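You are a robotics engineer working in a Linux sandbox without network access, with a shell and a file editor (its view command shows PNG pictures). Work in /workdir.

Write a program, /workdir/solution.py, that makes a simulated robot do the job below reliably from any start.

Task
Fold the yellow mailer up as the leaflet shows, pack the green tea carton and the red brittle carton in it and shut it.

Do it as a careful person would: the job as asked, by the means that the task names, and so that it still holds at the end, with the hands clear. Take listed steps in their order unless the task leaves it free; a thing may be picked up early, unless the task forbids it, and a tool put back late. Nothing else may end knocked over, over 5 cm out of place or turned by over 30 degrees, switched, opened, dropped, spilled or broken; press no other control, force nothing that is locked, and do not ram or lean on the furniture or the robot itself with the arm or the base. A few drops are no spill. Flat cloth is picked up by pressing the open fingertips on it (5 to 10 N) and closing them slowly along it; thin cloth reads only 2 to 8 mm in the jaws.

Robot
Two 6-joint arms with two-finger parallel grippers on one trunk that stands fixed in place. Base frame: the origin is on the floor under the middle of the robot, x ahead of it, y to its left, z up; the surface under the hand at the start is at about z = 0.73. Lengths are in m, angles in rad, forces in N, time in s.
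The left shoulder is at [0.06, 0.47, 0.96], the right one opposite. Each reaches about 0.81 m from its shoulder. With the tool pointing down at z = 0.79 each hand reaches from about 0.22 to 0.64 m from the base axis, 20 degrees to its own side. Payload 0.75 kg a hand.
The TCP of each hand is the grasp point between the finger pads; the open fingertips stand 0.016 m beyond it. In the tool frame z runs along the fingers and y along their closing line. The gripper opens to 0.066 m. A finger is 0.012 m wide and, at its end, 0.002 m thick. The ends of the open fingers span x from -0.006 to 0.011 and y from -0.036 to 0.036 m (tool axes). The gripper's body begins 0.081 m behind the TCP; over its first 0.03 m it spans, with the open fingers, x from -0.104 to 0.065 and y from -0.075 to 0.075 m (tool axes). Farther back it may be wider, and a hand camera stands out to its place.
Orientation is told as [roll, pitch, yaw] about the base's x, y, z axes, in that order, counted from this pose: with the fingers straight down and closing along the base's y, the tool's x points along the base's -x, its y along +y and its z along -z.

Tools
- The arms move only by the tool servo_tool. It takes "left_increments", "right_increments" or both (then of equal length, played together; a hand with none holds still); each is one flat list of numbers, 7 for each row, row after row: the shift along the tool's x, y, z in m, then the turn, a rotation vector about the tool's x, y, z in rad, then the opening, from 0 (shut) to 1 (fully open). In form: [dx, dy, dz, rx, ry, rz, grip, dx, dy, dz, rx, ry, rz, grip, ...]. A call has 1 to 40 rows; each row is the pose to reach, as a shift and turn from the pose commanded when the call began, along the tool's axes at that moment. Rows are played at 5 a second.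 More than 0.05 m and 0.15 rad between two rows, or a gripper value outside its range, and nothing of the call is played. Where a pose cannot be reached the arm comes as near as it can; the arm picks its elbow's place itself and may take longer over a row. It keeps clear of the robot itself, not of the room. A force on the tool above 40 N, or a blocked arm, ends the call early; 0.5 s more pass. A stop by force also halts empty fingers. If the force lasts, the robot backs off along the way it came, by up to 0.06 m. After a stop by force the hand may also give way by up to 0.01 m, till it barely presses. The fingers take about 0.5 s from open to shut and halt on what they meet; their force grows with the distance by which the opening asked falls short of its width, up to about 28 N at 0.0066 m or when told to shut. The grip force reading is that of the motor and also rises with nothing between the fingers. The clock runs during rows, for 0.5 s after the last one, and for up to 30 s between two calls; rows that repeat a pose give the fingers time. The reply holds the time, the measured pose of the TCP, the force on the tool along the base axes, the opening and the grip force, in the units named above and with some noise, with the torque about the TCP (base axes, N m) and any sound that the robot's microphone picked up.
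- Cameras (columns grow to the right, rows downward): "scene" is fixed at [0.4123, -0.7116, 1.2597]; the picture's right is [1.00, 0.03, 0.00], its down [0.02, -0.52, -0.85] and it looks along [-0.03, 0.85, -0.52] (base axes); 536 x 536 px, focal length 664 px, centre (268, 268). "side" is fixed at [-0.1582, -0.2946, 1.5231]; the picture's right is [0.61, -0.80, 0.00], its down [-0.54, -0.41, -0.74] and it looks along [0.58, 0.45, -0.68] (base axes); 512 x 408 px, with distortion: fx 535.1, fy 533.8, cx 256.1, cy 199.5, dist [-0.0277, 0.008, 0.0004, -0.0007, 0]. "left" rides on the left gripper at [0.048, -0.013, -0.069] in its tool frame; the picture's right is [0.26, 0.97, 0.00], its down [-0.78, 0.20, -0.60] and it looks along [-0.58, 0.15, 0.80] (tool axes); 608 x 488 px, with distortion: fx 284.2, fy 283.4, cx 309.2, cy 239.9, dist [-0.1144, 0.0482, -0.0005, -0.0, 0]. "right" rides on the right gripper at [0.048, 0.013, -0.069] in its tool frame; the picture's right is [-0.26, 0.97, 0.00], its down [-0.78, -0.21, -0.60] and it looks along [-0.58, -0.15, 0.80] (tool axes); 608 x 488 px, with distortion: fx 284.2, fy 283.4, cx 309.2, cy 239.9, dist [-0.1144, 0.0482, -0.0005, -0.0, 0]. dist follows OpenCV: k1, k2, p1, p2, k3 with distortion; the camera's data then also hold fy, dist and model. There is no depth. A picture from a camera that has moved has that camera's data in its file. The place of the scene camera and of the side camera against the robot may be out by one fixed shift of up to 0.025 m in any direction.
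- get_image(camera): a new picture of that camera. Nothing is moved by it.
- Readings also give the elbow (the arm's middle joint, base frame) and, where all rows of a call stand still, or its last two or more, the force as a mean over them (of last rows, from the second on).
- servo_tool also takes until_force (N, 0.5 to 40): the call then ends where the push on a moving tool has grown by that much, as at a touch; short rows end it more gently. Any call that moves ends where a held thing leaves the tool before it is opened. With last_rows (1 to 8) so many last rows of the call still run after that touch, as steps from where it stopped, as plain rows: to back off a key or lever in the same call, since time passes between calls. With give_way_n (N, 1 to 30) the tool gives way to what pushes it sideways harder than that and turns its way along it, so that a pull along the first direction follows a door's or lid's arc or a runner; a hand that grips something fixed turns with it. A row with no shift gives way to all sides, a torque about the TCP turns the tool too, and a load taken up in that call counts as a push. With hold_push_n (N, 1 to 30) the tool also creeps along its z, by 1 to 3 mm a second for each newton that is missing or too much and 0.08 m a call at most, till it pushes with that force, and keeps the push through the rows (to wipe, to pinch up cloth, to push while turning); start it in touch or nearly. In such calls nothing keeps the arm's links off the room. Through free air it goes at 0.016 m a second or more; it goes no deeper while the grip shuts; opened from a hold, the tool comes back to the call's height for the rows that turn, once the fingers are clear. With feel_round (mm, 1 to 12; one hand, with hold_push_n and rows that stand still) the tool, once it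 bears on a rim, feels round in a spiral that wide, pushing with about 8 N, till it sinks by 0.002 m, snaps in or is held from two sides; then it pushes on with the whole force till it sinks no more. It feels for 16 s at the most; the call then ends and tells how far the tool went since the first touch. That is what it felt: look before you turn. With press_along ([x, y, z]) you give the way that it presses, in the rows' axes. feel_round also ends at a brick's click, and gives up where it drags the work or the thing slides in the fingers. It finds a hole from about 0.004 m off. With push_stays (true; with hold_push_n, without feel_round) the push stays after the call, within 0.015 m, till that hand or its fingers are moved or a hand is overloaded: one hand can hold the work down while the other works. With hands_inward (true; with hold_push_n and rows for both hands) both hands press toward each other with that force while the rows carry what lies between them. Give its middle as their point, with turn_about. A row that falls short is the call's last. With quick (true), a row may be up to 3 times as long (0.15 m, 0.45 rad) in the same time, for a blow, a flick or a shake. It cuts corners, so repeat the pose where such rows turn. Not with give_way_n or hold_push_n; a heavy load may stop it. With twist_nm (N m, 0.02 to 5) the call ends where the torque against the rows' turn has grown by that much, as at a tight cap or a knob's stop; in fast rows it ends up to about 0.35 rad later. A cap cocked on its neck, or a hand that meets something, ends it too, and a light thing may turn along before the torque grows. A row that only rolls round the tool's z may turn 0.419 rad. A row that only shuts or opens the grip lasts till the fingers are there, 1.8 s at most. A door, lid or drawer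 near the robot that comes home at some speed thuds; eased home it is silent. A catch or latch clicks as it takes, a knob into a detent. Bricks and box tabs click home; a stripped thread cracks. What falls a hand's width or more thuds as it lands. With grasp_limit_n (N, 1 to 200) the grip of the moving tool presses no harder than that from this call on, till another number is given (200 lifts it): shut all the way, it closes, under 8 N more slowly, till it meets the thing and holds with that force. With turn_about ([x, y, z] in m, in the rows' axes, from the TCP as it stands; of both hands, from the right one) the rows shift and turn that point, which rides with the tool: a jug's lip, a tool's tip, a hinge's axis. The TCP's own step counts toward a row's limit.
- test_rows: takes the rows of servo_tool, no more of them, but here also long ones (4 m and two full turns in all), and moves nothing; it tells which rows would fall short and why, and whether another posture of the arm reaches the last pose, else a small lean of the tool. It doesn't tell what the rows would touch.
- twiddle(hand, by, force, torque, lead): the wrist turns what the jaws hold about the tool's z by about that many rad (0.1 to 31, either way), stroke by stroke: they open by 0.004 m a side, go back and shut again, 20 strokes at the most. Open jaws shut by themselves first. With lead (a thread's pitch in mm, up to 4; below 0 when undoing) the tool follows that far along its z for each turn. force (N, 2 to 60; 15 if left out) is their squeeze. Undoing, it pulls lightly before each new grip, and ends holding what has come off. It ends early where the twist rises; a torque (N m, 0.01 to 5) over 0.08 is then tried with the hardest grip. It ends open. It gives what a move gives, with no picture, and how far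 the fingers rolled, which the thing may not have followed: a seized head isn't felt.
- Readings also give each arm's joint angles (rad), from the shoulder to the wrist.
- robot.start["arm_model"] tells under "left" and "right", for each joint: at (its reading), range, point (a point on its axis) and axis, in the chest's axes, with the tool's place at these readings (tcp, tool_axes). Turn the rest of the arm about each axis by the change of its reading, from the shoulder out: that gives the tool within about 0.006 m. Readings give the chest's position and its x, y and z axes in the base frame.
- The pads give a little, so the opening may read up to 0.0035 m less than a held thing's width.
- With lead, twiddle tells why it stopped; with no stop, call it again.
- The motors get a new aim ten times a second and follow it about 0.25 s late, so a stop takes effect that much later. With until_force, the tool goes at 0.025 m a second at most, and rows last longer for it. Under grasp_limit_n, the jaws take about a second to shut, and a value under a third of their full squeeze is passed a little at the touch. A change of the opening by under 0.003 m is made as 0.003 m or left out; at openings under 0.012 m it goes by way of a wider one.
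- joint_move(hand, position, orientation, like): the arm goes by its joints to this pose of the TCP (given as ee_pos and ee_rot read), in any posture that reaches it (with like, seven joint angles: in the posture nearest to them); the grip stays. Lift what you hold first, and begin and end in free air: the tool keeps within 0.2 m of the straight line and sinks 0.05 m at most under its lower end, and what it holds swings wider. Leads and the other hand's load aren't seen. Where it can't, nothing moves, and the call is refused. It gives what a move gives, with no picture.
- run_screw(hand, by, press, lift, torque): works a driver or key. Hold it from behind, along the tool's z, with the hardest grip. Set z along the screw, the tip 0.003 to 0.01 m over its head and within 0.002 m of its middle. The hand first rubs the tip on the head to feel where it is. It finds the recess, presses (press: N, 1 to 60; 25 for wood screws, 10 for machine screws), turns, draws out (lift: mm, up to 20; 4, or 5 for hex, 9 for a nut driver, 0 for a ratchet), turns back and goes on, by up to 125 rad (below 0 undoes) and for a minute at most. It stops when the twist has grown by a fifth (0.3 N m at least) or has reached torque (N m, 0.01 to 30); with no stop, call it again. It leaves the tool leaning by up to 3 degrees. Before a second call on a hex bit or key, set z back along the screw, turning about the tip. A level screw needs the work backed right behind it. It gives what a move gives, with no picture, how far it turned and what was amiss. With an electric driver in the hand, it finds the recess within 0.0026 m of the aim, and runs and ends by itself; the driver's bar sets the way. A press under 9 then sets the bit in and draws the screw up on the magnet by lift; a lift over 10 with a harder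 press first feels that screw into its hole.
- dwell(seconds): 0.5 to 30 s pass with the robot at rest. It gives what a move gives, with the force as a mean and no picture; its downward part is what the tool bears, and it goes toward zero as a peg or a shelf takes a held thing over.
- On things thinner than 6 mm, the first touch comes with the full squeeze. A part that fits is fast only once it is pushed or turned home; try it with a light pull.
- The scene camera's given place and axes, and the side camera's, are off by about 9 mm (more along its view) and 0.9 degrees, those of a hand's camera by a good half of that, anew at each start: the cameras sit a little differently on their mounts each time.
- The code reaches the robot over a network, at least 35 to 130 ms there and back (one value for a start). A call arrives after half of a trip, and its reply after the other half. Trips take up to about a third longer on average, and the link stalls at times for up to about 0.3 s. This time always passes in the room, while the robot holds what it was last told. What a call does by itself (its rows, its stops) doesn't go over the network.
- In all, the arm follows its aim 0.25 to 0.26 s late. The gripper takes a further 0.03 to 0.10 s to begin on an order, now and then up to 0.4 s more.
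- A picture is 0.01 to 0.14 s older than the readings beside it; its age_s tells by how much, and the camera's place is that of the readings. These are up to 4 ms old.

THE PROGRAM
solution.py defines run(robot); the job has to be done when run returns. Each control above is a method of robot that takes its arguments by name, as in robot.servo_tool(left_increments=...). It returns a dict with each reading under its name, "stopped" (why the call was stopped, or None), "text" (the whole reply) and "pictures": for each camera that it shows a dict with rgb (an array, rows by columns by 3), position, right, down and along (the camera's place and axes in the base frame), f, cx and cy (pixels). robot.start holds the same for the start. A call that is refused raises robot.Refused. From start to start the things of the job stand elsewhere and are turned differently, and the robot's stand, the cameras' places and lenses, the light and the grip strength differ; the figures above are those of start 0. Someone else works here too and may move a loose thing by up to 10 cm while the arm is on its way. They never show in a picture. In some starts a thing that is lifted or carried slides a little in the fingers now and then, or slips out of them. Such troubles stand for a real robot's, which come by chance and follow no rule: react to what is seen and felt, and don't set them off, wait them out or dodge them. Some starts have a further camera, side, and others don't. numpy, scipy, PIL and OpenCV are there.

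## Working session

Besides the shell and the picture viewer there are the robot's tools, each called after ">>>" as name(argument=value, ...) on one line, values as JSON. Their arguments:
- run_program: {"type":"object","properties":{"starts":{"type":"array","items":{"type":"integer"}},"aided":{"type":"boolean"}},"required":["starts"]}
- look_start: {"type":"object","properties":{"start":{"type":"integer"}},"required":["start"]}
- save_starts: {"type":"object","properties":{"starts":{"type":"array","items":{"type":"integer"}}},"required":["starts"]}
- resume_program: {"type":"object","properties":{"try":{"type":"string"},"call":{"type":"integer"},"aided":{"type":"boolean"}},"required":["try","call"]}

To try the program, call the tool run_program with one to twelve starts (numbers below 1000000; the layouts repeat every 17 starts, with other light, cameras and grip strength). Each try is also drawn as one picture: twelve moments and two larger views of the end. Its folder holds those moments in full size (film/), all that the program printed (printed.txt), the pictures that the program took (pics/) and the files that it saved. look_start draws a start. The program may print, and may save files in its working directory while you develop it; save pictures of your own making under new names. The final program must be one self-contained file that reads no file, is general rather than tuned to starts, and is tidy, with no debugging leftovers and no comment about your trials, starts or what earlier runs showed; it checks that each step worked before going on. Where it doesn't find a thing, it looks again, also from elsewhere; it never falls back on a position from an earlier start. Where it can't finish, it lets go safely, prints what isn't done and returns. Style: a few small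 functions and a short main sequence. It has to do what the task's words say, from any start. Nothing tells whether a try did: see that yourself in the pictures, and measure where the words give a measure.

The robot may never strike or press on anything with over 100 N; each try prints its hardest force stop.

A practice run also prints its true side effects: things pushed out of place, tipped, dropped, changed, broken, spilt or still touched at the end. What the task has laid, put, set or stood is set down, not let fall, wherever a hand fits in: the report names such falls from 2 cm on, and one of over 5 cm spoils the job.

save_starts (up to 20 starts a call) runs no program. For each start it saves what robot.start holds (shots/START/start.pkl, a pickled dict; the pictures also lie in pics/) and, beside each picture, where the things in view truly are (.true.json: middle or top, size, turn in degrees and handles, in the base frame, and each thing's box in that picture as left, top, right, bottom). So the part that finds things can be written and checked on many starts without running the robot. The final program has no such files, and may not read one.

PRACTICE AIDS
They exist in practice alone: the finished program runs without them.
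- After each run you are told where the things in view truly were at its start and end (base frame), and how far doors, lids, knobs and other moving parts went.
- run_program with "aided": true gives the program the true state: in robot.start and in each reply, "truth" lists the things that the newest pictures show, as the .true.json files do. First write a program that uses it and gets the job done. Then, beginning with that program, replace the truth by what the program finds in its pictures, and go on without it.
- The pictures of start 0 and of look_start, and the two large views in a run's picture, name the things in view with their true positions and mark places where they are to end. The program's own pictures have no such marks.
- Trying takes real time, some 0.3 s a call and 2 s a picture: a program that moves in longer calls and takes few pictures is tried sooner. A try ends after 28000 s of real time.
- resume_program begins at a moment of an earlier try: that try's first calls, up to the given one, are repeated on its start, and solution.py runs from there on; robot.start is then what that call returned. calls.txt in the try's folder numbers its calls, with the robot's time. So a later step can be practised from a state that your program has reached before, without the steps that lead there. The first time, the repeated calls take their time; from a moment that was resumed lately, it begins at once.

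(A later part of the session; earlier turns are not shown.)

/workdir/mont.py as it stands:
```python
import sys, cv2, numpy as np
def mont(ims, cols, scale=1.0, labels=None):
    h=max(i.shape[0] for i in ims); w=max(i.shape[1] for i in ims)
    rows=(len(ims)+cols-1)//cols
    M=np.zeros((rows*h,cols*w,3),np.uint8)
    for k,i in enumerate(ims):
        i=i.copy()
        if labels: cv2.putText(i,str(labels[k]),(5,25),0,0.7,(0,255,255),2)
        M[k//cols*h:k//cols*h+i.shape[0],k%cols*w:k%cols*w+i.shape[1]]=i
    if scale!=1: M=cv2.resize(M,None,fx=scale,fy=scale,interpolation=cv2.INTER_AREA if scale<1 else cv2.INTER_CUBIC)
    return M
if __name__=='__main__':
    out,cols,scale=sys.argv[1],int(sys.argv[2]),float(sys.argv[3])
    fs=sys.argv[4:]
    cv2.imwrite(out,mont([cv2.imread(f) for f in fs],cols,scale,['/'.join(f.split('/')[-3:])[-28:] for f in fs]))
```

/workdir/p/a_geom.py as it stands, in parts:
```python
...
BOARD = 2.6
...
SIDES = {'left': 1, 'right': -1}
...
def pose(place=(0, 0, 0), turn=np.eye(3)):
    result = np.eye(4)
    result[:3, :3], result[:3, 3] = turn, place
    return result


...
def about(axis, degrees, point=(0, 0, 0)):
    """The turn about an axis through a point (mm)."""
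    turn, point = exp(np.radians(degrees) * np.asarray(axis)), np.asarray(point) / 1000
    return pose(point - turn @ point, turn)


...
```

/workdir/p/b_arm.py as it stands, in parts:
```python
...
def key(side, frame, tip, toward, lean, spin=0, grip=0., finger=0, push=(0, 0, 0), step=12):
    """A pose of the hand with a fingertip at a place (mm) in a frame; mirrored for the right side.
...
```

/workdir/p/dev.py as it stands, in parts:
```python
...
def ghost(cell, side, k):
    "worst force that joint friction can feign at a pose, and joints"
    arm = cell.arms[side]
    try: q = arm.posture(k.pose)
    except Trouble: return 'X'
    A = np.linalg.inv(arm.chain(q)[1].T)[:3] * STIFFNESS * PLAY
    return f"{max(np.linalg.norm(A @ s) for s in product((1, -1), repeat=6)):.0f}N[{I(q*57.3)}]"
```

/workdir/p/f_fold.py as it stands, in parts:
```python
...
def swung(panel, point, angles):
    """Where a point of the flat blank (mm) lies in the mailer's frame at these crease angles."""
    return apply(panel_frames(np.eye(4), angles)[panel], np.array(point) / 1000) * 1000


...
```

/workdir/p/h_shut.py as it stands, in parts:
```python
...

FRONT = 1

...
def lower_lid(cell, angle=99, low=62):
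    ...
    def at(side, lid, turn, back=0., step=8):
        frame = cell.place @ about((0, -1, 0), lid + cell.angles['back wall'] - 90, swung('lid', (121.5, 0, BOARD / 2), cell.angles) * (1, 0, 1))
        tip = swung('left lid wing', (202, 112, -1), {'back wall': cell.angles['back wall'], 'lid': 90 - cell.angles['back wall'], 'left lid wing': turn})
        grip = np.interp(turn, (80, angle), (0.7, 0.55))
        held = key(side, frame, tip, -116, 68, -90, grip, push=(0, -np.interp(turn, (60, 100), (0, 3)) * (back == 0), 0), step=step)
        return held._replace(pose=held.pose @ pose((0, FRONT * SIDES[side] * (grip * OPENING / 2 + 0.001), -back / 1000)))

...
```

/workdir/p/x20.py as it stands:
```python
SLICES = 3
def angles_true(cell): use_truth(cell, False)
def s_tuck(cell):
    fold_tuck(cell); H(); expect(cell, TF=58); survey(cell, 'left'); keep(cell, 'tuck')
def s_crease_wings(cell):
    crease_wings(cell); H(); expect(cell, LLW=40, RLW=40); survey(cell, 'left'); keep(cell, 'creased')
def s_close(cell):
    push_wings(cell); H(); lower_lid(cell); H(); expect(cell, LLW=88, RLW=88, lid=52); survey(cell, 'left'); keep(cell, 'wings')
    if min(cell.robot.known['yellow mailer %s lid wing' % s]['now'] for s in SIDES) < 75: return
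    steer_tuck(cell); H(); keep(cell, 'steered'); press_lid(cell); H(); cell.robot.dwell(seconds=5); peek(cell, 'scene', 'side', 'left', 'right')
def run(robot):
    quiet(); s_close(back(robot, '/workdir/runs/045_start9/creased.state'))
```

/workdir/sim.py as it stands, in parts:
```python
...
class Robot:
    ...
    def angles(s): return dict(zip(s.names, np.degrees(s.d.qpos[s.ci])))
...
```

```bash
cd /workdir && cat sim.py && nproc && free -g | head -2
```

```text
"Own rough replica of the cell, for designing motions."
import sys, pickle, numpy as np, mujoco, cv2
sys.path.insert(0, '/workdir/src')
from kin import *
from geo import start as load_start, truth as load_truth
from mont import mont
LID = 'lid'; TH = 2.6; cardmu = 0.45; LEAF = 0.61
def rect(x0, x1, y0, y1): return [(x0, y0), (x1, y0), (x1, y1), (x0, y1)]
def sym(P): return P + [(x, -y) for x, y in P]
PAN = {'base': (None, None, None, 0, rect(-56.5, 56.5, -93.2, 93.2)),
       'front wall': ('base', (-56.5, 0), (0, 1, 0), 180, rect(-121, -56.5, -90, 90)),
       'back wall': ('base', (56.5, 0), (0, -1, 0), 180, rect(56.5, 121.5, -90, 90)),
       'lid': ('back wall', (121.5, 0), (0, -1, 0), 164, rect(121.5, 231.4, -82, 82)),
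       'tuck flap': ('lid', (231.4, 0), (0, -1, 0), 155, sym([(231.4, 77.5), (269, 77.5), (279.5, 74.7), (287.2, 67), (290, 56.5)]))}
for side, s in (('left', 1), ('right', -1)):
    f = lambda P, m=1: [(m*x, s*y) for x, y in P]; ear = [(60, 90), (60, 138), (63, 142), (104, 142), (117, 117), (119, 90)]
    PAN[side+' front ear'] = ('front wall', (0, s*90), (s, 0, 0), 59, f(ear, -1))
    PAN[side+' back ear'] = ('back wall', (0, s*90), (s, 0, 0), 59, f(ear))
    PAN[side+' outer wall'] = ('base', (0, s*93.2), (s, 0, 0), 113, f(rect(-57.5, 57.5, 93.2, 158.3)))
    PAN[side+' wall top'] = (side+' outer wall', (0, s*158.3), (s, 0, 0), 108, f(rect(-53.8, 53.8, 158.3, 165)))
    PAN[side+' inner wall'] = (side+' wall top', (0, s*165), (s, 0, 0), 108, f([(-53.8, 165), (53.8, 165), (51, 228.4), (-51, 228.4)]))
    PAN[side+' lid wing'] = ('lid', (0, s*82), (s, 0, 0), 99, f([(124.6, 82), (127.5, 95), (134.6, 108), (147.8, 122), (170, 138), (205, 138), (224, 83)]))
KP = np.array([100, 265, 227, 40, 80, 20.]); FR = np.array([.006, .011, .007, .003, .002, .004]); BI = np.array([0, -.007, .002, 0, 0, 0])
S = lambda v: ' '.join(f'{x:.6g}' for x in np.ravel(v))
def quat(R): return np.roll(Rot.from_matrix(R).as_quat(), 1)
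FINGER = [(x, y, 16-h) for x, y, h in [(-1.7, 0, 0), (8.7, 0, 0), (-1.7, 2, 0), (8.7, 2, 0), (-28, 4.6, 60), (28.5, 4.6, 58), (-26, 24, 52), (26, 24, 52), (-28, 25.5, 62), (28.5, 25.5, 62),
          (-20, 6, 82), (20, 6, 82), (-20, 25.5, 82), (20, 25.5, 82), (-20, 6, 97), (20, 6, 97), (-20, 25.5, 97), (20, 25.5, 97)]]
MUGS = [.29,.31,.30,.29,.28,.25,.228,.285,.32,.32,.33,.31,.30,.31,.24,.30,.31]
def build(st, th, kc, mu, M=None, MUG=-.228):
    A = []; W = []; ACT = []; EQ = []; EX = []
    def panel(n):
        par, o, ax, L, P = PAN[n]; V = [(x, y, z) for x, y in P for z in (0, TH)]
        A.append(f'<mesh name="{n}" vertex="{S(np.array(V)/1000)}"/>'); k = kc*L/1000*57.3
        if par: j = f'<joint name="{n}" pos="{S(np.r_[o, TH/2]/1000)}" axis="{S(ax)}" stiffness="{3*k}" damping="{k*0.03}" armature="2e-5" frictionloss="1e-6" solreffriction="0.004 1" solimpfriction="0.999 0.9999 0.001" range="{-.1 if n == LID else -1.5} {1.92 if "inner" in n else 3.02}"/>'; pq = ''
        else: j = '<freejoint name="base"/>'; pq = f'pos="{S(M[:3, 3])}" quat="{S(quat(M[:3, :3]))}"'
        return f'<body name="{n}" {pq}>{j}<geom name="{n}" type="mesh" mesh="{n}" density="173" friction="{cardmu}" rgba="0.9 0.72 0.2 1"/>' + ''.join(panel(c) for c in PAN if PAN[c][0] == n) + '</body>'
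    W.append(panel('base'))
    for side, s in (('left', 1), ('right', -1)):
        EX += [(side+' outer wall', side+' inner wall')]
        EQ.append(f'<connect name="{side} tab" site1="{side} tab" site2="{side} slot" active="false" solref="0.01 1"/>')
        W[0] = W[0].replace(f'<geom name="{side} inner wall"', f'<site name="{side} tab" pos="0 {s*.2284} .0013"/><geom name="{side} tabs" type="box" pos="0 {s*.2295} .0013" size=".04 .0015 .0013" mass="0" contype="8" conaffinity="0" friction=".45" rgba="0.9 0.72 0.2 1"/><geom name="{side} inner wall"').replace('<geom name="base"', f'<site name="{side} slot" pos="0 {s*.0865} .003"/><geom name="base"')
    W[0] = W[0].replace('<geom name="base"', '<geom name="slots" type="box" pos="0 0 -.0024" size=".05 .0843 .005" mass="0" contype="0" conaffinity="8" friction=".45" rgba="0.9 0.72 0.2 1"/><geom name="base"')
    for n, size, m, col in (('green tea carton', (.0525, .022, .0095), .045, '0.1 0.5 0.3'), ('red brittle carton', (.055, .021, .0085), .075, '0.7 0.1 0.1')):
        t = th[n]; W.append(f'<body name="{n}" pos="{S([*t["centre"][:2], .73+size[2]])}" quat="{S(quat(exp([0, 0, np.radians(t["yaw"])])))}"><freejoint name="{n}"/><geom name="{n}" type="box" size="{S(size)}" mass="{m}" friction="0.38" rgba="{col} 1"/></body>')
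    for f in (1, -1): A.append(f'<mesh name="finger{f}" vertex="{S(np.array(FINGER)*[1, f, 1]/1000)}"/>')
    for h in ('left', 'right'):
        k = Kin(st, h); x = ''; ct = 2 if h == 'left' else 4; col = '0.35 0.35 0.5 1' if h == 'left' else '0.5 0.35 0.35 1'
        G = lambda n, t: f'<geom name="{h} {n}" {t} rgba="{col}" friction="{mu}" priority="1" mass="0.02" contype="{ct}" conaffinity="{7-ct}"/>'
        cap = lambda n, a, b, r: G(n, f'type="capsule" fromto="{S(a)} {S(b)}" size="{r}"')
        box = lambda n, x0, x1, y0, y1, h0, h1: G(n, f'type="box" pos="{S(np.array([x0+x1, y0+y1, 32-h0-h1])/2000)}" size="{S(np.array([x1-x0, y1-y0, h1-h0])/2000)}"')
        for i in range(6):
            x += f'<body name="{h}{i}" gravcomp="1"><inertial pos="{S(k.pt[min(i+1, 5)])}" mass="{[.8, .6, .3, .3, .15, .3][i]}" diaginertia=".001 .001 .001"/><joint name="{h}{i}" pos="{S(k.pt[i])}" axis="{S(k.ax[i])}" ref="{k.at[i]}" frictionloss="{FR[i]*KP[i]}" damping="{KP[i]*0.09}" armature="{KP[i]*0.002}" solreffriction="0.004 1" solimpfriction="0.99 0.999 0.001"/>'
            ACT.append(f'<position name="{h}{i}" joint="{h}{i}" kp="{KP[i]}"/>')
            if i == 1: x += cap('upper', k.pt[1], k.pt[2], .03)
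            if i == 3: x += cap('fore', k.pt[2], k.pt[4], .03)
        sy = -13 if h == 'left' else 13
        x += f'<body name="{h} tool" pos="{S(k.T0[:3, 3])}" quat="{S(quat(k.T0[:3, :3]))}" gravcomp="1">' + box('rail', -28, 28, -75, 75, 97, 115) + box('motor', -35, 15, -20, 20, 115, 200) + box('block', -112, -35, -22, 22, 113, 155) + box('cam', 28, 65, sy-12, sy+12, 85, 110)
        for f in (1, -1): x += f'<body name="{h} f{f}" gravcomp="1"><joint name="{h} f{f}" type="slide" axis="0 {f} 0" range="0 0.033" damping="30" armature="0.3"/>' + G(f'finger{f}', f'type="mesh" mesh="finger{f}"') + '</body>'
        EQ.append(f'<joint joint1="{h} f1" joint2="{h} f-1" solref="0.004 1" solimp="0.99 0.999 0.001"/>'); EX.append((f'{h} f1', f'{h} f-1'))
        ACT.append(f'<position name="{h} grip" joint="{h} f1" kp="17000" forcerange="-56 56"/>')
        W.append(x + '</body>'*7)
    return f'''<mujoco><compiler angle="radian"/><option timestep="0.002" integrator="implicitfast" cone="elliptic" impratio="20" noslip_iterations="3"/>
<default><geom solref="0.004 1" solimp="0.98 0.995 0.001"/></default><asset>{"".join(A)}</asset>
<worldbody><geom name="table" type="plane" pos="0 0 0.73" size="2 2 .1" friction="0.38" rgba="0.45 0.3 0.22 1"/><geom name="shelf" type="box" pos="0.02 0 0.815" size="0.14 0.6 0.018" rgba=".3 .3 .3 1"/><body pos="{LEAF} 0.135 0.73" euler="0 0 0.1"><body euler="0 0.44 0"><geom name="leaflet" type="box" pos="0.003 0 0.16" size="0.003 0.19 0.16" rgba=".5 .5 .5 1"/></body></body><body><geom name="tray" type="box" pos="0.4 {MUG-.07} 0.738" size="0.22 0.11 0.008" rgba=".5 .5 .5 1"/><geom name="mugs" type="box" pos="0.38 {MUG-.065} 0.77" size="0.12 0.065 0.04" rgba=".5 .5 .5 1"/></body>{"".join(W)}</worldbody>
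<contact>{"".join(f'<exclude body1="{a}" body2="{b}"/>' for a, b in EX)}</contact><equality>{"".join(EQ)}</equality><actuator>{"".join(ACT)}</actuator></mujoco>'''
class Refused(Exception): pass
class Robot:
    Refused = Refused
    def __init__(s, n=9, kc=0.018, mu=1.3, yld=23.5, place=None, keep=0.56):
        s.keep = keep
        st = load_start(n); th = load_truth(n); t = th['yellow mailer']; s.yld = np.radians(yld)
        mug = -.228 if place else -MUGS[n % 17]
        global LEAF; LEAF = .61 if place else max(.61, t['centre'][0] + .31)
        place = place or (*t['centre'][:2], t['yaw']+90)
        s.m = m = mujoco.MjModel.from_xml_string(build(st, th, kc, mu, pose([*place[:2], .73], exp([0, 0, np.radians(place[2])])), mug)); s.d = d = mujoco.MjData(m)
        s.kin = {h: Kin(st, h) for h in ('left', 'right')}; s.names = [n for n in PAN if n != 'base']
        s.ci = np.array([m.joint(n).qposadr[0] for n in s.names]); s.qi = {h: np.array([m.joint(f'{h}{i}').qposadr[0] for i in range(6)]) for h in s.kin}
        s.ai = {h: m.actuator(h+'0').id for h in s.kin}; s.cmd = {}; s.aim = {}; s.f = {}; s.g = {}; s.gf = {}
        for h, k in s.kin.items():
            s.aim[h] = k.at.copy(); s.f[h] = k.at.copy(); s.cmd[h] = k.T0; s.g[h] = 1.; s.gf[h] = 1.
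            d.joint(h+' f1').qpos = d.joint(h+' f-1').qpos = .033
        s.rest = np.zeros((2, len(s.ci))); s.frames = []; s.every = None; s.hits = {}; s.views = [(-150, 35), (-90, 5), (180, 10)]; s.calls = 0
        N = [m.geom(i).name for i in range(m.ngeom)]; arm = lambda n: n.split()[-1] in ('upper', 'fore', 'rail', 'motor', 'block', 'cam', 'finger1', 'finger-1')
        s.pairs = [(a, b) for a in range(m.ngeom) for b in range(m.ngeom) if arm(N[a]) and (not arm(N[b]) and N[b] != 'slots' and ('finger' not in N[a] or N[b] in ('shelf', 'leaflet', 'tray', 'mugs')) and 'upper' not in N[a] or arm(N[b]) and N[a][0] == 'l' and N[b][0] == 'r')]
        s.step(0.3); s.start = dict(st, **s.reply())
    def step(s, dt):
        m, d = s.m, s.d
        for _ in range(round(dt/0.01)):
            for h in s.kin:
                s.f[h] += (s.aim[h]-s.f[h])*0.08; d.ctrl[s.ai[h]:s.ai[h]+6] = s.f[h]-BI
                s.gf[h] += np.clip(s.g[h]-s.gf[h], -.02, .02); d.ctrl[s.ai[h]+6] = s.gf[h]*.033 - (.003 if s.gf[h] < 1e-6 else 0)
            q = d.qpos[s.ci]; a = np.abs(q); fast = np.sign(q)*np.clip(s.keep*(a-.21), 0, 9); slow = np.sign(q)*np.clip(s.keep*1.17*(a-.21), 0, 9)
            R = s.rest[0]; R = np.where(q > 0, np.maximum(R, fast), np.minimum(R, np.where(fast < 0, fast, R))); R = R + np.where(q > 0, np.maximum(slow-R, 0), 0)*0.01/3.5; R = np.minimum(R, q+s.yld*1.2)
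            s.rest = np.array([R, np.clip(s.rest[1], q-.0105, q+.0105)]); band = np.clip(.14*(R-.8), 0, .11); m.qpos_spring[s.ci] = (s.rest[0]-band+2*s.rest[1])/3; J = [m.joint(n).id for n in s.names] if not hasattr(s, 'J') else s.J; s.J = J; m.dof_frictionloss[m.jnt_dofadr[J]] = np.abs(band)*m.jnt_stiffness[J]/3+1e-7
            mujoco.mj_step(m, d, 5)
            for h in s.kin:
                e = m.equality(h+' tab').id
                if not d.eq_active[e] and np.linalg.norm(d.site(h+' tab').xpos-d.site(h+' slot').xpos) < .0015: d.eq_active[e] = 1; s.heard = 'heard: click, click'
        f = np.zeros(6)
        for i, (a, b) in enumerate(d.contact.geom):
            na, nb = m.geom(a).name, m.geom(b).name; arm = [n.split()[-1] in ('upper', 'fore', 'rail', 'motor', 'block', 'cam', 'finger1', 'finger-1') for n in (na, nb)]
            if any(arm): mujoco.mj_contactForce(m, d, i, f); key = f'{na}/{nb}'; s.hits[key] = max(s.hits.get(key, 0), f[0], 0)
        for a, b in s.pairs:
            if np.linalg.norm(d.geom_xpos[a]-d.geom_xpos[b]) < m.geom_rbound[a]+m.geom_rbound[b]+.012 or b == 0:
                x = mujoco.mj_geomDistance(m, d, a, b, .012, None)
                if 0 < x < .012: key = f'{m.geom(a).name}/{m.geom(b).name}'; s.hits[key] = max(s.hits.get(key, -99), -x*1000)
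        if s.every and d.time >= s.next: s.snap(); s.next = d.time + s.every - 1e-6
    def film(s, every): s.every = every; s.next = s.d.time
    def snap(s): s.frames.append((s.d.time, s.d.qpos.copy()))
    def T(s, n): b = s.d.body(n); return pose(b.xpos, b.xmat.reshape(3, 3))
    def angles(s): return dict(zip(s.names, np.degrees(s.d.qpos[s.ci])))
    def reply(s):
        d = s.d; r = dict(t=d.time, stopped=None, text=s.__dict__.pop('heard', ''))
        for h, k in s.kin.items():
            q = d.qpos[s.qi[h]]; T = k.fk(q); r[h+'_ee_pos'] = T[:3, 3]; r[h+'_ee_rot'] = to_rpy(T[:3, :3]); r[h+'_joint angles'] = np.insert(q, 2, 0)
            r[h+'_width'] = float(2*d.joint(h+' f1').qpos[0]); r[h+'_finger_force'] = abs(d.actuator(h+' grip').force[0])/2
            r[h+'_contact_force'] = (-np.linalg.pinv(k.jac(q).T) @ (KP*(s.f[h]-BI-q)))[:3].round(1)
        def ent(n, name, c):
            T = s.T(n); return dict(name=name, centre=(T @ np.r_[c, 1])[:3], yaw=np.degrees(np.arctan2(T[1, 0], T[0, 0])), tilt=np.degrees(np.arccos(min(1, T[2, 2]))))
        r['truth'] = [ent('base', 'yellow mailer', [0, 0, .0013])] + [ent(n, n, [0, 0, 0]) for n in ('green tea carton', 'red brittle carton')]
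        r['truth'][0]['yaw'] -= 90
        r['truth'] += [dict(name='yellow mailer '+n, now=a) for n, a in s.angles().items()]
        return r
    def servo_tool(s, left_increments=None, right_increments=None, grasp_limit_n=None, **kw):
        R = {h: np.reshape(r, (-1, 7)) for h, r in (('left', left_increments), ('right', right_increments)) if r is not None}; s.calls += 1
        for h, r in R.items():
            if len(r) > 40: raise Refused('rows')
            P = [np.eye(4)] + [pose(x[:3], exp(x[3:6])) for x in r]
            for a, b in zip(P, P[1:]):
                e = diff(a, b); roll = np.linalg.norm((inv(a) @ b)[:2, 2]) < 1e-4 and np.linalg.norm(e[:3]) < 1e-4
                if np.linalg.norm(e[:3]) > .05 or np.linalg.norm(e[3:]) > (.419 if roll else .15): raise Refused(f'step {e}')
            if grasp_limit_n: s.m.actuator(h+' grip').forcerange = np.array([-2, 2])*min(28, grasp_limit_n)
        C = dict(s.cmd)
        for i in range(len(next(iter(R.values())))):
            Q = {}
            for h, r in R.items():
                s.cmd[h] = C[h] @ pose(r[i, :3], exp(r[i, 3:6])); Q[h], e = s.kin[h].ik(s.cmd[h], s.aim[h]); s.g[h] = r[i, 6]
                if e > 1e-3: print('   SHORT', h, i, e)
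            for w in (.5, 1):
                for h in R: s.aim[h] = s.aim[h] + (Q[h]-s.aim[h])*w
                s.step(.1)
        for _ in range(6): s.step(.1)
        return s.reply()
    def dwell(s, seconds): s.step(seconds); return s.reply()
    def get_image(s, camera):
        p = dict(s.start['pictures'][camera]); C = pose(p['position'], Rot.from_matrix(np.array([p['right'], p['down'], p['along']]).T).as_matrix())
        if camera in s.kin: C = s.T(camera+' tool') @ inv(s.kin[camera].T0) @ C
        H, W = p['rgb'].shape[:2]; k = 2 if camera in s.kin else 1
        if camera not in _R:
            uv = (np.mgrid[:H//k, :W//k][::-1].reshape(2, -1).T+.5)*k-.5
            xy = cv2.undistortPoints(uv[:, None], np.array([[p['f'], 0, p['cx']], [0, p.get('fy', p['f']), p['cy']], [0, 0, 1.]]), np.array(p.get('dist', [0.]*5), float))[:, 0]
            _R[camera] = np.c_[xy, np.ones(len(xy))]
        rays = _R[camera] @ C[:3, :3].T; o = C[:3, 3]; m, d = s.m, s.d
        Z = np.where(rays[:, 2] < -1e-3, (.73-o[2])/np.minimum(rays[:, 2], -1e-3), 99); im = np.where((Z < 99)[:, None], [[95., 62, 44]], [[120., 120, 120]]); rn = rays/np.linalg.norm(rays, axis=1)[:, None]
        for g in range(1, m.ngeom):
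            if m.geom(g).name in (camera+' cam', 'slots') or m.geom(g).name.split()[-1] in ('fore', 'upper') and camera in s.kin and m.geom(g).name.startswith(camera): continue
            V = hull(m, g)[0] @ d.geom_xmat[g].reshape(3, 3).T + d.geom_xpos[g]; c = V.mean(0)-o; rad = np.linalg.norm(V-V.mean(0), axis=1).max(); dist = np.linalg.norm(c)
            ix = np.arange(len(rays)) if dist <= rad else np.flatnonzero(rn @ c > np.sqrt(dist**2-rad**2))
            if not len(ix): continue
            E = np.unique(ConvexHull(V).equations.round(6), axis=0); den = rays[ix] @ E[:, :3].T; t = -(E[:, :3] @ o + E[:, 3])/(den+1e-15)
            tin = np.where(den < 0, t, -9); face = tin.argmax(1); tin = tin.max(1); hit = (tin < np.where(den > 0, t, 99).min(1)) & (tin > 0) & (tin < Z[ix])
            col = m.geom_rgba[g, :3]*200 if m.geom_rgba[g, 0] > .6 or m.geom_rgba[g, 0] < .2 else np.full(3, 45.)
            Z[ix[hit]] = tin[hit]; im[ix[hit]] = col*(0.62+0.33*(E[face[hit], :3] @ [-.35, -.45, .8]))[:, None]
        p.update(rgb=cv2.resize(np.uint8(im).reshape(H//k, W//k, 3), (W, H)), position=C[:3, 3], right=C[:3, 0], down=C[:3, 1], along=C[:3, 2]); s.last = p['rgb']
        return dict(s.reply(), pictures={camera: p})
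    def dump(s):
        return pickle.dumps((s.d.qpos.copy(), s.d.qvel.copy(), s.d.time, s.d.eq_active.copy(), s.rest, s.m.actuator_forcerange.copy(), s.cmd, s.aim, s.f, s.g, s.gf))
    def load(s, x):
        s.d.qpos[:], s.d.qvel[:], s.d.time, s.d.eq_active[:], s.rest, s.m.actuator_forcerange[:], s.cmd, s.aim, s.f, s.g, s.gf = pickle.loads(x); mujoco.mj_forward(s.m, s.d); s.start = dict(s.start, **s.reply())
    def render(s, qpos, az, el, n=300, span=0.26, centre=(0, 0, 0.09)):
        m = s.m; d = mujoco.MjData(m); d.qpos[:] = qpos; mujoco.mj_kinematics(m, d); az, el = np.radians([az, el])
        u = np.array([np.cos(az)*np.cos(el), np.sin(az)*np.cos(el), np.sin(el)]); r = np.array([-np.sin(az), np.cos(az), 0]); up = np.cross(u, r)
        c = d.body('base').xpos*[1, 1, 0] + [0, 0, .73] + centre; Z = np.full((n, n), -9.); im = np.full((n, n, 3), (60, 75, 105), 'u1'); ID = np.zeros((n, n), int); k = 0
        Y, X = np.mgrid[:n, :n]
        for g in range(2, m.ngeom):
            if m.geom(g).name in ('leaflet', 'tray', 'mugs', 'slots'): continue
            V, F = hull(m, g); P = (V @ d.geom_xmat[g].reshape(3, 3).T + d.geom_xpos[g] - c) @ np.c_[r, -up, u]*(n/2/span) + [n/2, n/2, 0]
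            for f in F:
                p = P[f]; nn = np.cross(p[1]-p[0], p[2]-p[0]); nn /= np.linalg.norm(nn)+1e-12
                if nn[2] > -1e-3: continue
                x0, y0 = np.clip(p[:, :2].min(0), 0, n).astype(int); x1, y1 = np.clip(p[:, :2].max(0)+2, 0, n).astype(int)
                if x1 <= x0 or y1 <= y0: continue
                mk = np.zeros((y1-y0, x1-x0), 'u1'); cv2.fillConvexPoly(mk, ((p[:, :2]-[x0, y0])*16).astype('i4'), 1, shift=4); sl = np.s_[y0:y1, x0:x1]
                z = np.clip(p[0, 2] - (nn[0]*(X[sl]-p[0, 0]) + nn[1]*(Y[sl]-p[0, 1]))/nn[2], p[:, 2].min(), p[:, 2].max())/1000; w = (mk > 0) & (z > Z[sl])
                Z[sl][w] = z[w]; ID[sl][w] = g; im[sl][w] = 255*m.geom_rgba[g, 2::-1]*(0.55+0.45*abs(nn @ [.35, .55, .76]))
        im[(ID != np.roll(ID, 1, 0)) | (ID != np.roll(ID, 1, 1))] //= 2
        return im
    def sheet(s, out='v/s.png', views=None, cols=6, n=300, k=12, **kw):
        fr = s.frames if len(s.frames) <= k else [s.frames[i] for i in np.linspace(0, len(s.frames)-1, k).astype(int)]; views = views or s.views; ims = []; lab = []
        for a in range(0, len(fr), cols):
            for v in views:
                row = fr[a:a+cols]; ims += [s.render(q, *v, n=n, **kw) for t, q in row] + [np.zeros((n, n, 3), 'u1')]*(cols-len(row)); lab += [f'{t:.1f}' for t, q in row] + ['']*(cols-len(row))
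        cv2.imwrite('/workdir/'+out, mont(ims, cols, 1, lab))
_H = {}; _R = {}
from scipy.spatial import ConvexHull
def hull(m, g):
    from scipy.spatial import ConvexHull
    if g not in _H:
        t, z = m.geom_type[g], m.geom_size[g]
        if t == 7: i = m.geom_dataid[g]; V = m.mesh_vert[m.mesh_vertadr[i]:][:m.mesh_vertnum[i]].astype(float)
        elif t == 6: V = np.array([(a, b, c) for a in (-1, 1) for b in (-1, 1) for c in (-1, 1)])*z
        else: V = np.array([(z[0]*np.cos(a), z[0]*np.sin(a), c*(z[1]+z[0]*.7)) for a in np.arange(8)*np.pi/4 for c in (-1, 1)])
        H = ConvexHull(V); F = [f if np.cross(V[f[1]]-V[f[0]], V[f[2]]-V[f[0]]) @ e[:3] > 0 else f[::-1] for f, e in zip(H.simplices, H.equations)]; _H[g] = V, F
    return _H[g]
if __name__ == '__main__':
    import time; t = time.time(); r = Robot(); print(time.time()-t); r.step(3); print(time.time()-t, r.d.ncon); r.snap(); r.sheet(cols=1, n=400, span=.4); print(time.time()-t, r.reply()['truth'][:4])
2
               total        used        free      shared  buff/cache   available
Mem:               3           0           3           0           0           3
```

```bash
cd /workdir && cat v/h_shut_old.py | head -120; cat runs/045_start9/log.txt | tail -50
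```

```text
# ---------------------------------------------------------------- shutting

UPRIGHT = {'back wall': 88}
LID_BACK = swung('lid', (186, 0, 0), UPRIGHT)


def across_lid(cell, side, x, y, grip, step=12):
    """A key that comes from the side, with the jaws across the upright lid and the front fingertip at (x, y)."""
    return key(side, cell.place, (x + grip * 33, y, LID_BACK[2]), -90, 66, -90, grip, step=step)


def take_lid(cell, side):
    """Keys that pinch the lid past its flat wing."""
    def at(y, grip, step=12):
        return across_lid(cell, side, LID_BACK[0] - 1 - grip * 33, y, grip, step)
    return [at(175, 0.9, None), at(64, 0.9, 20)] + [at(64, grip) for grip in (0.5, 0.2, 0, 0, 0)]


def leave_lid(cell, side):
    return take_lid(cell, side)[:0:-1] + [take_lid(cell, side)[0]._replace(step=0.025)]


def behind_wing(cell, side, turn, gap=1., step=10):
    x, y, _ = swung('left lid wing', (186, 124, -gap), {**UPRIGHT, 'left lid wing': turn})
    return across_lid(cell, side, x, y, min(1, (LID_BACK[0] - x + np.interp(turn, (90, 150), (20, 0))) / 66) if turn > 90 else 1, step)


def fold_wing(cell, side):
    """Pushes a wing round and keeps it squeezed against the lid."""
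    way = [across_lid(cell, side, LID_BACK[0] + 22, 165, 1, None), behind_wing(cell, side, 0, 20, 15)]
    way += [behind_wing(cell, side, turn, np.interp(turn, (0, 30), (10, 1))) for turn in np.linspace(0, 168, 15)]
    cell.move(**{side: way + way[-1:] * 5}); say(cell, 'wing', side)


def leave_wing(cell, side):
    way = [behind_wing(cell, side, turn, 2, 15) for turn in np.linspace(160, 80, 7)]
    return way + [across_lid(cell, side, 10, 150, 1, 25)]


def over_lid(cell, tip, finger, tilt, width, **more):
    """A key for the left hand from above, jaws along x, with the front (1) or back (-1) fingertip at a place."""
    frame = cell.place @ pose(tip / 1000) @ about((0, -1, 0), tilt)
    return key('left', frame, (finger * width / 2, 0, 0), -90, 33, -90, width / 66, **{'step': 10, **more})


def fold_tuck(cell):
    def at(turn, gap=1., rise=0., **more):
        tip = swung('tuck flap', (272, 15, -gap), {**UPRIGHT, 'tuck flap': turn})
        return over_lid(cell, tip + UP * rise, 1, -10, 66, **more)
    way = [at(0, 16, 45, step=None), at(0, 16, step=15)] + [at(turn) for turn in np.linspace(0, 104, 11)]
    cell.move(left=way); say(cell, 'tuck', 'left')
    cell.move(left=[at(turn, 3, step=20) for turn in (80, 60, 40)] + [at(40, 3, 50, step=25)])


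def behind_box(cell, x=0., y=0., **more):
    return key('right', cell.place, (61 + x, 32 + y, 52 + y / 3), -112, 52, -108, **more)


def lower_lid(cell, deepest=116):
    """Steers the tuck flap in behind the front wall with one fingertip and presses the lid home with the other."""
    def on_tuck(lid, tuck, tilt, width, gap=1., **more):
        return over_lid(cell, swung('tuck flap', (272, -8, -gap), {**UPRIGHT, 'lid': lid, 'tuck flap': tuck}), 1, tilt, width, **more)

    def on_lid(lid, tilt, width, **more):
        return over_lid(cell, swung('lid', (193, -8, 0), {**UPRIGHT, 'lid': lid}), -1, tilt, width, **more)
    lid, tuck = cell.angles['lid'] + cell.angles['back wall'] - 88, cell.angles['tuck flap']
    cell.move(left=[on_tuck(lid, tuck, -5, 66, 45, step=None), on_tuck(lid, tuck, -5, 66, 8, step=15)],
              right=[behind_box(cell, 25, 130, step=None), behind_box(cell, 14, 10, step=25), behind_box(cell, step=6)]); say(cell, 'backed', 'right')
    steps = np.linspace(0, 1, 13)
    way = [on_tuck(lid + part * (54 - lid), tuck + np.interp(part, (0, 0.5, 1), (0, 0.65, 1)) * (deepest - tuck), -5 + 30 * part, 66 - 14 * part) for part in steps]
    cell.move(left=way); say(cell, 'half', 'left')
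    cell.move(left=[on_tuck(60, deepest, 30, 48, step=6), on_tuck(67, deepest - 3, 33, 44, step=6)]); say(cell, 'in', 'left')
    cell.move(left=[on_lid(68, 24, 50), on_lid(74, 14, 62), on_lid(84, 6, 66), on_lid(92, 0, 66)]); say(cell, 'down', 'left')
    cell.move(left=[on_lid(92, 0, 66, push=-UP * 6)] * 25); say(cell, 'pressed', 'left')
    cell.move(left=[on_lid(92, 0, 66), on_lid(84, 0, 66, step=4), on_lid(50, 0, 66), on_lid(20, 0, 66, step=25)]); say(cell, 'off', 'left')
    cell.move(right=[behind_box(cell, 14, 10, step=8), behind_box(cell, 25, 130, step=25)]); say(cell, 'clear')
265 t530 pinched err -1,0,0 w2 F -2,3,4 | 372,60 2 | FW? 89 BW? 90 TF? 60 LFE 90 LBE 90 LOW 90 LWT 80 LIW 99 RFE? 90 RBE 90 ROW 90 RWT 94 RIW 86
266 t532 twist err -1,0,1 w2 F 8,-5,-3 | 372,60 2 | LLW 29 RLW 29
267 t534 twist err 1,1,1 w2 F -4,6,1 | 372,61 1 | LLW 60 RLW 58
268 t536 twist err 0,1,1 w2 F -5,7,2 | 372,61 1 | LLW 80 RLW 78
269 t542 creased err 0,2,0 w33 F 7,-6,-2 | 373,62 2 | LLW 41 RLW 41
273   SEE 186 0.67 378,60,2 moved -1,3,-1 vs 5,-2,0 LWT 89(80) LIW 94(99) RFE 83(90) RBE 83(90) RWT 101(94) RIW 80(86)
STATE creased at call 273
274 t545 at wings err 0,0,0 w0 F 0,-1,3 | 373,62 2 | 
275 t547 far err 1,1,0 w0 F 7,-2,-2 | 374,63 1 | LLW 56 RLW 53
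275 t547 far err -2,-3,0 w0 F -8,-8,1 | 374,63 1 | 
276 t548 far err 1,1,-1 w0 F -6,6,3 | 375,63 2 | LLW 79 RLW 77
276 t548 far err -1,-2,1 w0 F -8,-10,0 | 375,63 2 | 
277 t550 far err 1,3,0 w0 F -8,11,2 | 376,63 2 | LLW 104 RLW 103
277 t550 far err -1,-2,2 w0 F -8,-14,0 | 376,63 2 | 
278 t552 shifted err 1,1,0 w0 F 2,-1,3 | 377,63 1 | LLW 54 RLW 54
279 t554 near err -1,0,-1 w0 F -5,6,0 | 377,63 1 | LLW 77 RLW 76
279 t554 near err -2,-1,1 w0 F -6,-8,1 | 377,63 1 | 
280 t555 near err -1,-1,0 w0 F -7,5,0 | 377,63 1 | LLW 89 RLW 88
280 t555 near err -2,1,2 w0 F -7,-8,0 | 377,63 1 | 
281 t556 near err 0,-1,0 w0 F -6,7,0 | 377,63 1 | LLW 106 RLW 102
281 t556 near err -3,0,2 w0 F -7,-9,0 | 377,63 1 | 
282 t558 lowered err 0,-2,2 w0 F 7,-2,-2 | 377,63 1 | LLW 100
283 t559 lowered err -2,-5,3 w0 F 2,-1,4 | 377,63 1 | LLW 57 RLW 56
284 t561 lowered err 0,-4,3 w0 F 2,0,3 | 377,63 1 | 
285 t567 wings free err 1,0,2 w0 F 6,-2,-4 | 377,63 1 | 
289   SEE 57 0.45 380,61,1 moved 2,1,0 vs 3,-2,0 lid 43(1) LWT 90(80) LIW 94(99) LLW 87(57) RFE 82(90) RBE 83(90) RWT 101(94) RIW 80(86) RLW 84(56)
STATE wings at call 289
```

```bash
cd /workdir && cat > /tmp/e1.py <<'EOF'
def scan():
    now = cell.angles['lid']; angle = 99
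    for toward, lean in ((-116, 68), (-116, 80), (-110, 75), (-120, 80), (-125, 75), (-110, 60), (-120, 60)):
      for share in (1, .8, .6):
        out = []
        for side in SIDES:
            def at(side, lid, turn=99, back=0., step=8):
                hinge = swung('lid', (121.5, 0, BOARD / 2), cell.angles) * (1, 0, 1)
                tip = swung('left lid wing', (202, 112, -1), {'back wall': cell.angles['back wall'], 'lid': lid, 'left lid wing': turn})
                frame = cell.place @ pose(tip * (1, SIDES[side], 1) / 1000) @ about((0, -1, 0), share * lid)
                return key(side, frame, (0, 0, 0), toward, lean, -90, .55, step=step)
            out.append(' '.join(ghost(cell, side, at(side, l)) for l in (0, 30, 62)))
        print(toward, lean, share, ' | '.join(out))
EOF
cat p/x13.py p/x20.py /tmp/e1.py > /tmp/x.py; python3 rep.py /tmp/x.py "load('creased', kc=.02, mu=.4); use_truth(cell); print(cell.place[:3,3]*1000, cell.arms['left'].limits*57.3); scan()"
```

```text
[374.5  65.2 730. ] [[-173.9 -102.9    3.1 -173.9 -103.9 -173.9]
 [ 173.9   68.9  176.9  173.9  124.9  173.9]]
-116 68 1 18N[18,43,83,66,86,-127] 15N[22,29,108,71,63,-162] 15N[27,26,128,104,47,141] | 20N[32,46,76,76,71,-118] 16N[39,34,99,82,47,-152] X
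-116 68 0.8 18N[18,43,83,66,86,-127] 16N[21,31,105,70,67,-156] 15N[25,27,123,91,50,162] | 20N[32,46,76,76,71,-118] 17N[38,35,96,81,51,-146] 15N[45,33,111,109,34,168]
-116 68 0.6 18N[18,43,83,66,86,-127] 16N[21,33,102,68,70,-150] X | 20N[32,46,76,76,71,-118] 17N[37,37,94,80,55,-140] 16N[43,35,106,96,41,-172]
-116 80 1 19N[17,49,81,74,93,-132] 16N[19,36,102,74,75,-166] 15N[23,31,120,90,58,149] | 20N[30,51,76,87,78,-126] 17N[35,40,95,88,60,-159] 15N[43,36,110,110,44,153]
-116 80 0.8 19N[17,49,81,74,93,-132] 16N[19,38,100,73,78,-160] 15N[22,34,115,83,63,164] | 20N[30,51,76,87,78,-126] 17N[35,42,93,88,64,-154] 16N[40,38,106,102,49,170]
-116 80 0.6 19N[17,49,81,74,93,-132] 16N[19,40,98,73,81,-155] X | 20N[30,51,76,87,78,-126] 17N[34,43,91,88,67,-149] X
-110 75 1 17N[17,43,89,75,85,-132] 15N[20,32,110,80,68,-169] 15N[23,31,126,103,58,139] | 18N[31,45,84,87,69,-127] 16N[37,36,102,96,53,-164] X
-110 75 0.8 17N[17,43,89,75,85,-132] 15N[19,34,107,79,71,-163] 15N[22,32,122,94,60,157] | 18N[31,45,84,87,69,-127] 16N[37,37,100,95,55,-158] 15N[43,36,111,117,46,159]
-110 75 0.6 17N[17,43,89,75,85,-132] 16N[19,35,105,78,74,-157] 15N[21,34,117,88,64,173] | 18N[31,45,84,87,69,-127] 16N[36,39,98,93,58,-151] X
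-120 80 1 20N[17,51,77,72,96,-130] 16N[20,37,99,70,77,-163] 15N[23,30,119,84,56,154] | 21N[30,54,71,84,81,-124] 17N[35,41,91,83,62,-155] 16N[43,35,108,102,41,160]
-120 80 0.8 20N[17,51,77,72,96,-130] 16N[19,39,97,70,80,-158] 15N[22,34,113,78,63,169] | 21N[30,54,71,84,81,-124] 17N[35,43,89,83,66,-150] X
-120 80 0.6 20N[17,51,77,72,96,-130] 17N[19,41,94,70,84,-153] X | 21N[30,54,71,84,81,-124] 18N[34,45,87,83,69,-145] 16N[38,41,99,89,56,-170]
-125 75 1 21N[18,51,71,66,98,-127] 16N[21,35,97,63,74,-158] 15N[26,26,120,82,49,158] | 24N[31,55,64,76,84,-118] 18N[36,39,88,73,60,-147] 16N[45,33,107,94,33,169]
-125 75 0.8 21N[18,51,71,66,98,-127] 17N[21,37,94,63,78,-154] X | 24N[31,55,64,76,84,-118] 18N[35,42,86,74,65,-143] X
-125 75 0.6 21N[18,51,71,66,98,-127] 17N[21,40,92,63,82,-149] 15N[23,34,107,68,65,-173] | 24N[31,55,64,76,84,-118] 18N[35,44,83,74,69,-139] 16N[40,39,97,80,52,-162]
-110 60 1 17N[20,37,89,63,76,-123] 15N[24,23,115,77,51,-163] 16N[31,25,134,126,46,127] | 19N[34,41,82,71,61,-112] 16N[42,29,104,87,35,-152] X
-110 60 0.8 17N[20,37,89,63,76,-123] 15N[24,25,112,73,55,-155] 15N[29,24,130,109,44,151] | 19N[34,41,82,71,61,-112] 16N[41,31,102,83,39,-144] X
-110 60 0.6 17N[20,37,89,63,76,-123] 15N[23,27,109,71,59,-148] 15N[27,25,124,93,46,174] | 19N[34,41,82,71,61,-112] 16N[40,32,99,80,43,-137] X
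-120 60 1 19N[20,42,79,58,85,-123] 15N[25,25,108,64,56,-155] 15N[32,21,131,111,36,138] | 22N[33,46,70,65,72,-111] 17N[41,31,96,68,42,-139] X
-120 60 0.8 19N[20,42,79,58,85,-123] 16N[24,27,105,62,61,-149] 15N[29,23,125,90,39,165] | 22N[33,46,70,65,72,-111] 17N[40,33,93,67,47,-134] X
-120 60 0.6 19N[20,42,79,58,85,-123] 16N[23,30,101,60,66,-144] X | 22N[33,46,70,65,72,-111] 17N[39,36,90,67,52,-130] 16N[46,32,105,84,32,-159]
```

```bash
cd /workdir && sed -i 's/held = key(side, frame, tip, -116, 68, -90, grip/held = key(side, frame, tip, -116, 68, 90, grip/; s/^FRONT = 1/FRONT = -1/' p/h_shut.py && cat p/x13.py p/x20.py > /tmp/x.py; time python3 rep.py /tmp/x.py "load('creased', kc=.02, mu=.4); use_truth(cell); push_wings(cell); H(); save('pushed'); r.film(1.5); lower_lid(cell); H(); use_truth(cell); save('wings'); sheet.update(k=12, views=[(180,15),(-90,5)])"
```

```text
1 t212 far err 1,1,0 w-2 F -12,13,3 | 375,64 -4 | FW 86 BW 81 lid 2.9 TF 56 LFE 89 LBE 89 LOW 89 LWT 90 LIW 89 LLW 99 RFE 89 RBE 89 ROW 89 RWT 89 RIW 90 RLW 105
   HITS LLW/l.f 3 RLW/r.f 3
3 t218 at wings err 0,0,1 w46 F 17,-3,-4 | 375,64 -4 | LLW 52 RLW 56
4 t220 near err 1,2,0 w46 F 19,-2,-6 | 375,64 -4 | lid 11 LLW 72 RLW 75
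4 t220 near err 1,-1,0 w46 F -17,-14,6 | 375,64 -4 | 
5 t221 near err 1,3,-1 w37 F 19,0,-6 | 375,65 -3 | LLW 97 RLW 100
5 t221 near err 2,-3,-1 w37 F -17,-17,6 | 375,65 -3 | 
6 t223 lowered err 1,2,0 w37 F 16,1,-5 | 374,65 -3 | lid 27 LLW 99
7 t225 lowered err 0,2,0 w37 F 14,1,-6 | 374,65 -4 | lid 47 RLW 104
8 t226 lowered err 0,1,0 w37 F 12,1,-7 | 374,65 -4 | lid 66 LLW 102
9 t231 wings free err 0,0,0 w36 F 12,-5,-8 | 374,65 -4 | BW 84 lid 56 LLW 87 RLW 87
   HITS LLW/l.f 5 RLW/r.f 5
real	0m11.544s
user	0m11.681s
sys	0m0.059s
```

View /workdir/v/s.png

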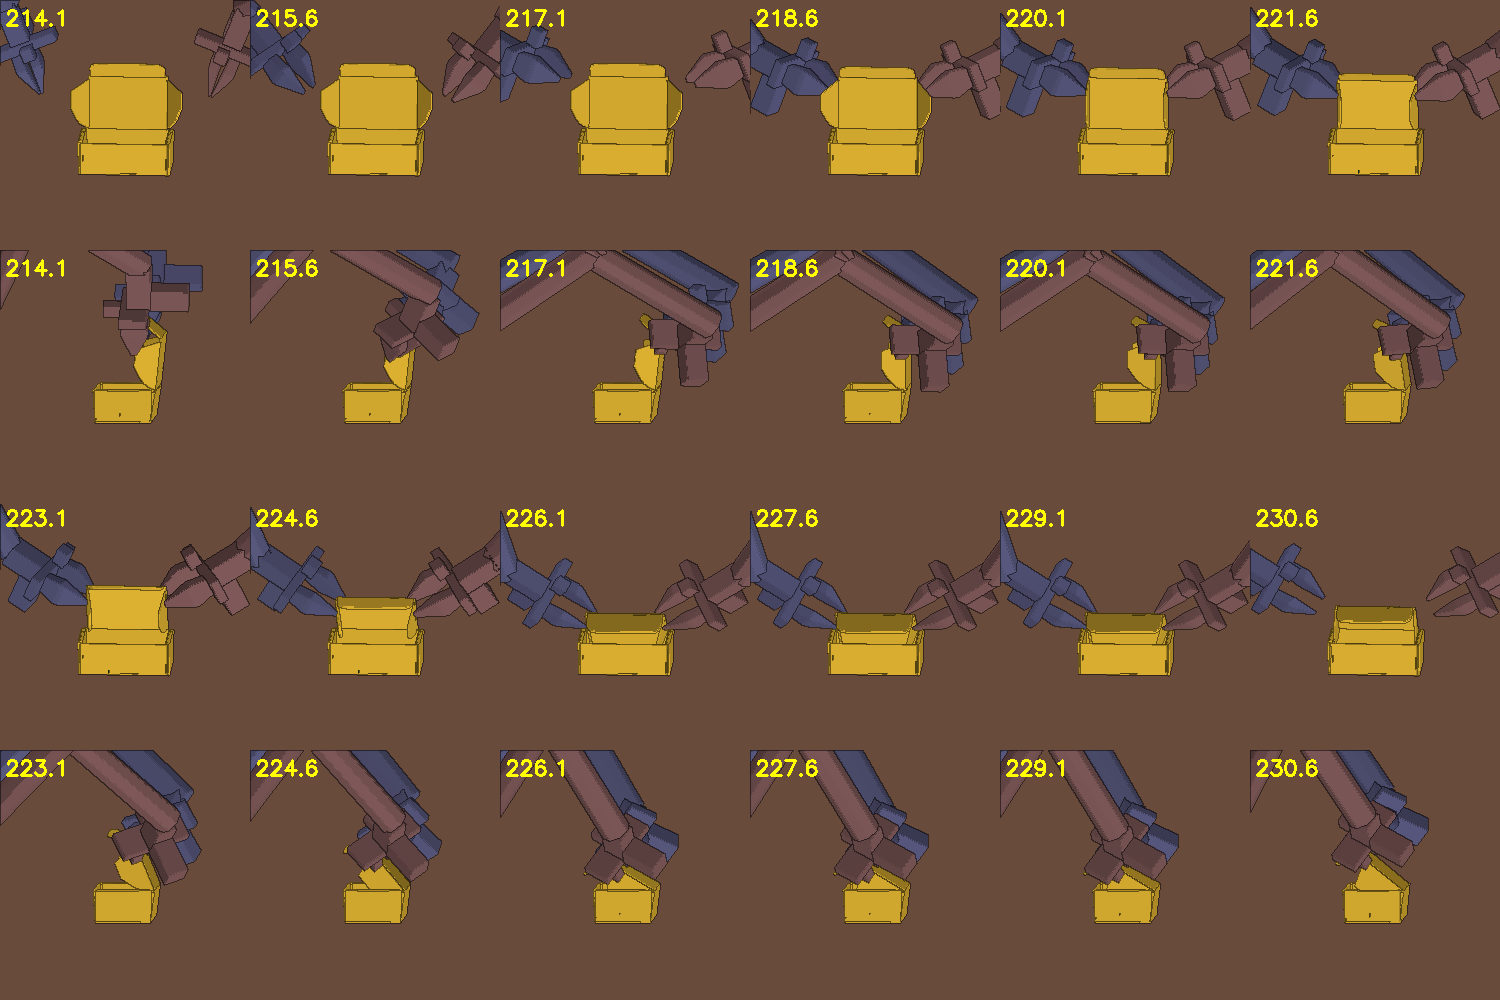

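```bash
cd /workdir && cat p/x13.py p/x20.py > /tmp/x.py; time python3 rep.py /tmp/x.py "load('wings', kc=.02, mu=.4); use_truth(cell); r.film(1.5); steer_tuck(cell); H(); press_lid(cell); H(); r.dwell(5); peek(cell,'scene'); sheet.update(k=12, views=[(150,25),(-90,5)])"
```

```text
1 t237 backed err 2,0,3 w-2 F 16,10,-5 | 369,67 -5 | FW 86 BW 84 lid 54 TF 56 LFE 89 LBE 89 LOW 89 LWT 90 LIW 89 LLW 87 RFE 89 RBE 89 ROW 89 RWT 89 RIW 90 RLW 87
2 t239 bent err -2,-1,1 w66 F 9,-16,0 | 369,67 -6 | TF 78
3 t240 bent err -3,-1,1 w66 F 6,-15,0 | 369,67 -6 | TF 99
4 t241 bent err -1,1,2 w66 F 2,-9,3 | 379,68 -11 | TF 116
5 t243 in err 2,0,3 w66 F -1,0,9 | 379,69 -11 | lid 57
5 t243 in err 6,-2,3 w-2 F 15,8,-5 | 379,69 -11 | 
6 t245 off err 0,0,0 w66 F 1,0,-7 | 361,72 -8 | lid 43 TF 62
   HITS BW/r.f 7 TF/l.f 8 lid/l.f 11
7 t248 down err -2,-2,1 w-2 F 0,0,9 | 404,75 -11 | BW 81 lid 75 TF 80
8 t255 pressed err -6,3,-10 w-2 F 0,0,7 | 418,73 -10 | lid 62 TF 70
9 t257 off err 0,0,0 w-2 F -1,-1,-7 | 419,73 -9 | lid 51 TF 64
   HITS TF/l.f 7 BW/r.f 4
10 t257 peek  | 419,73 -9 | 
real	0m13.531s
user	0m14.091s
sys	0m0.157s
```

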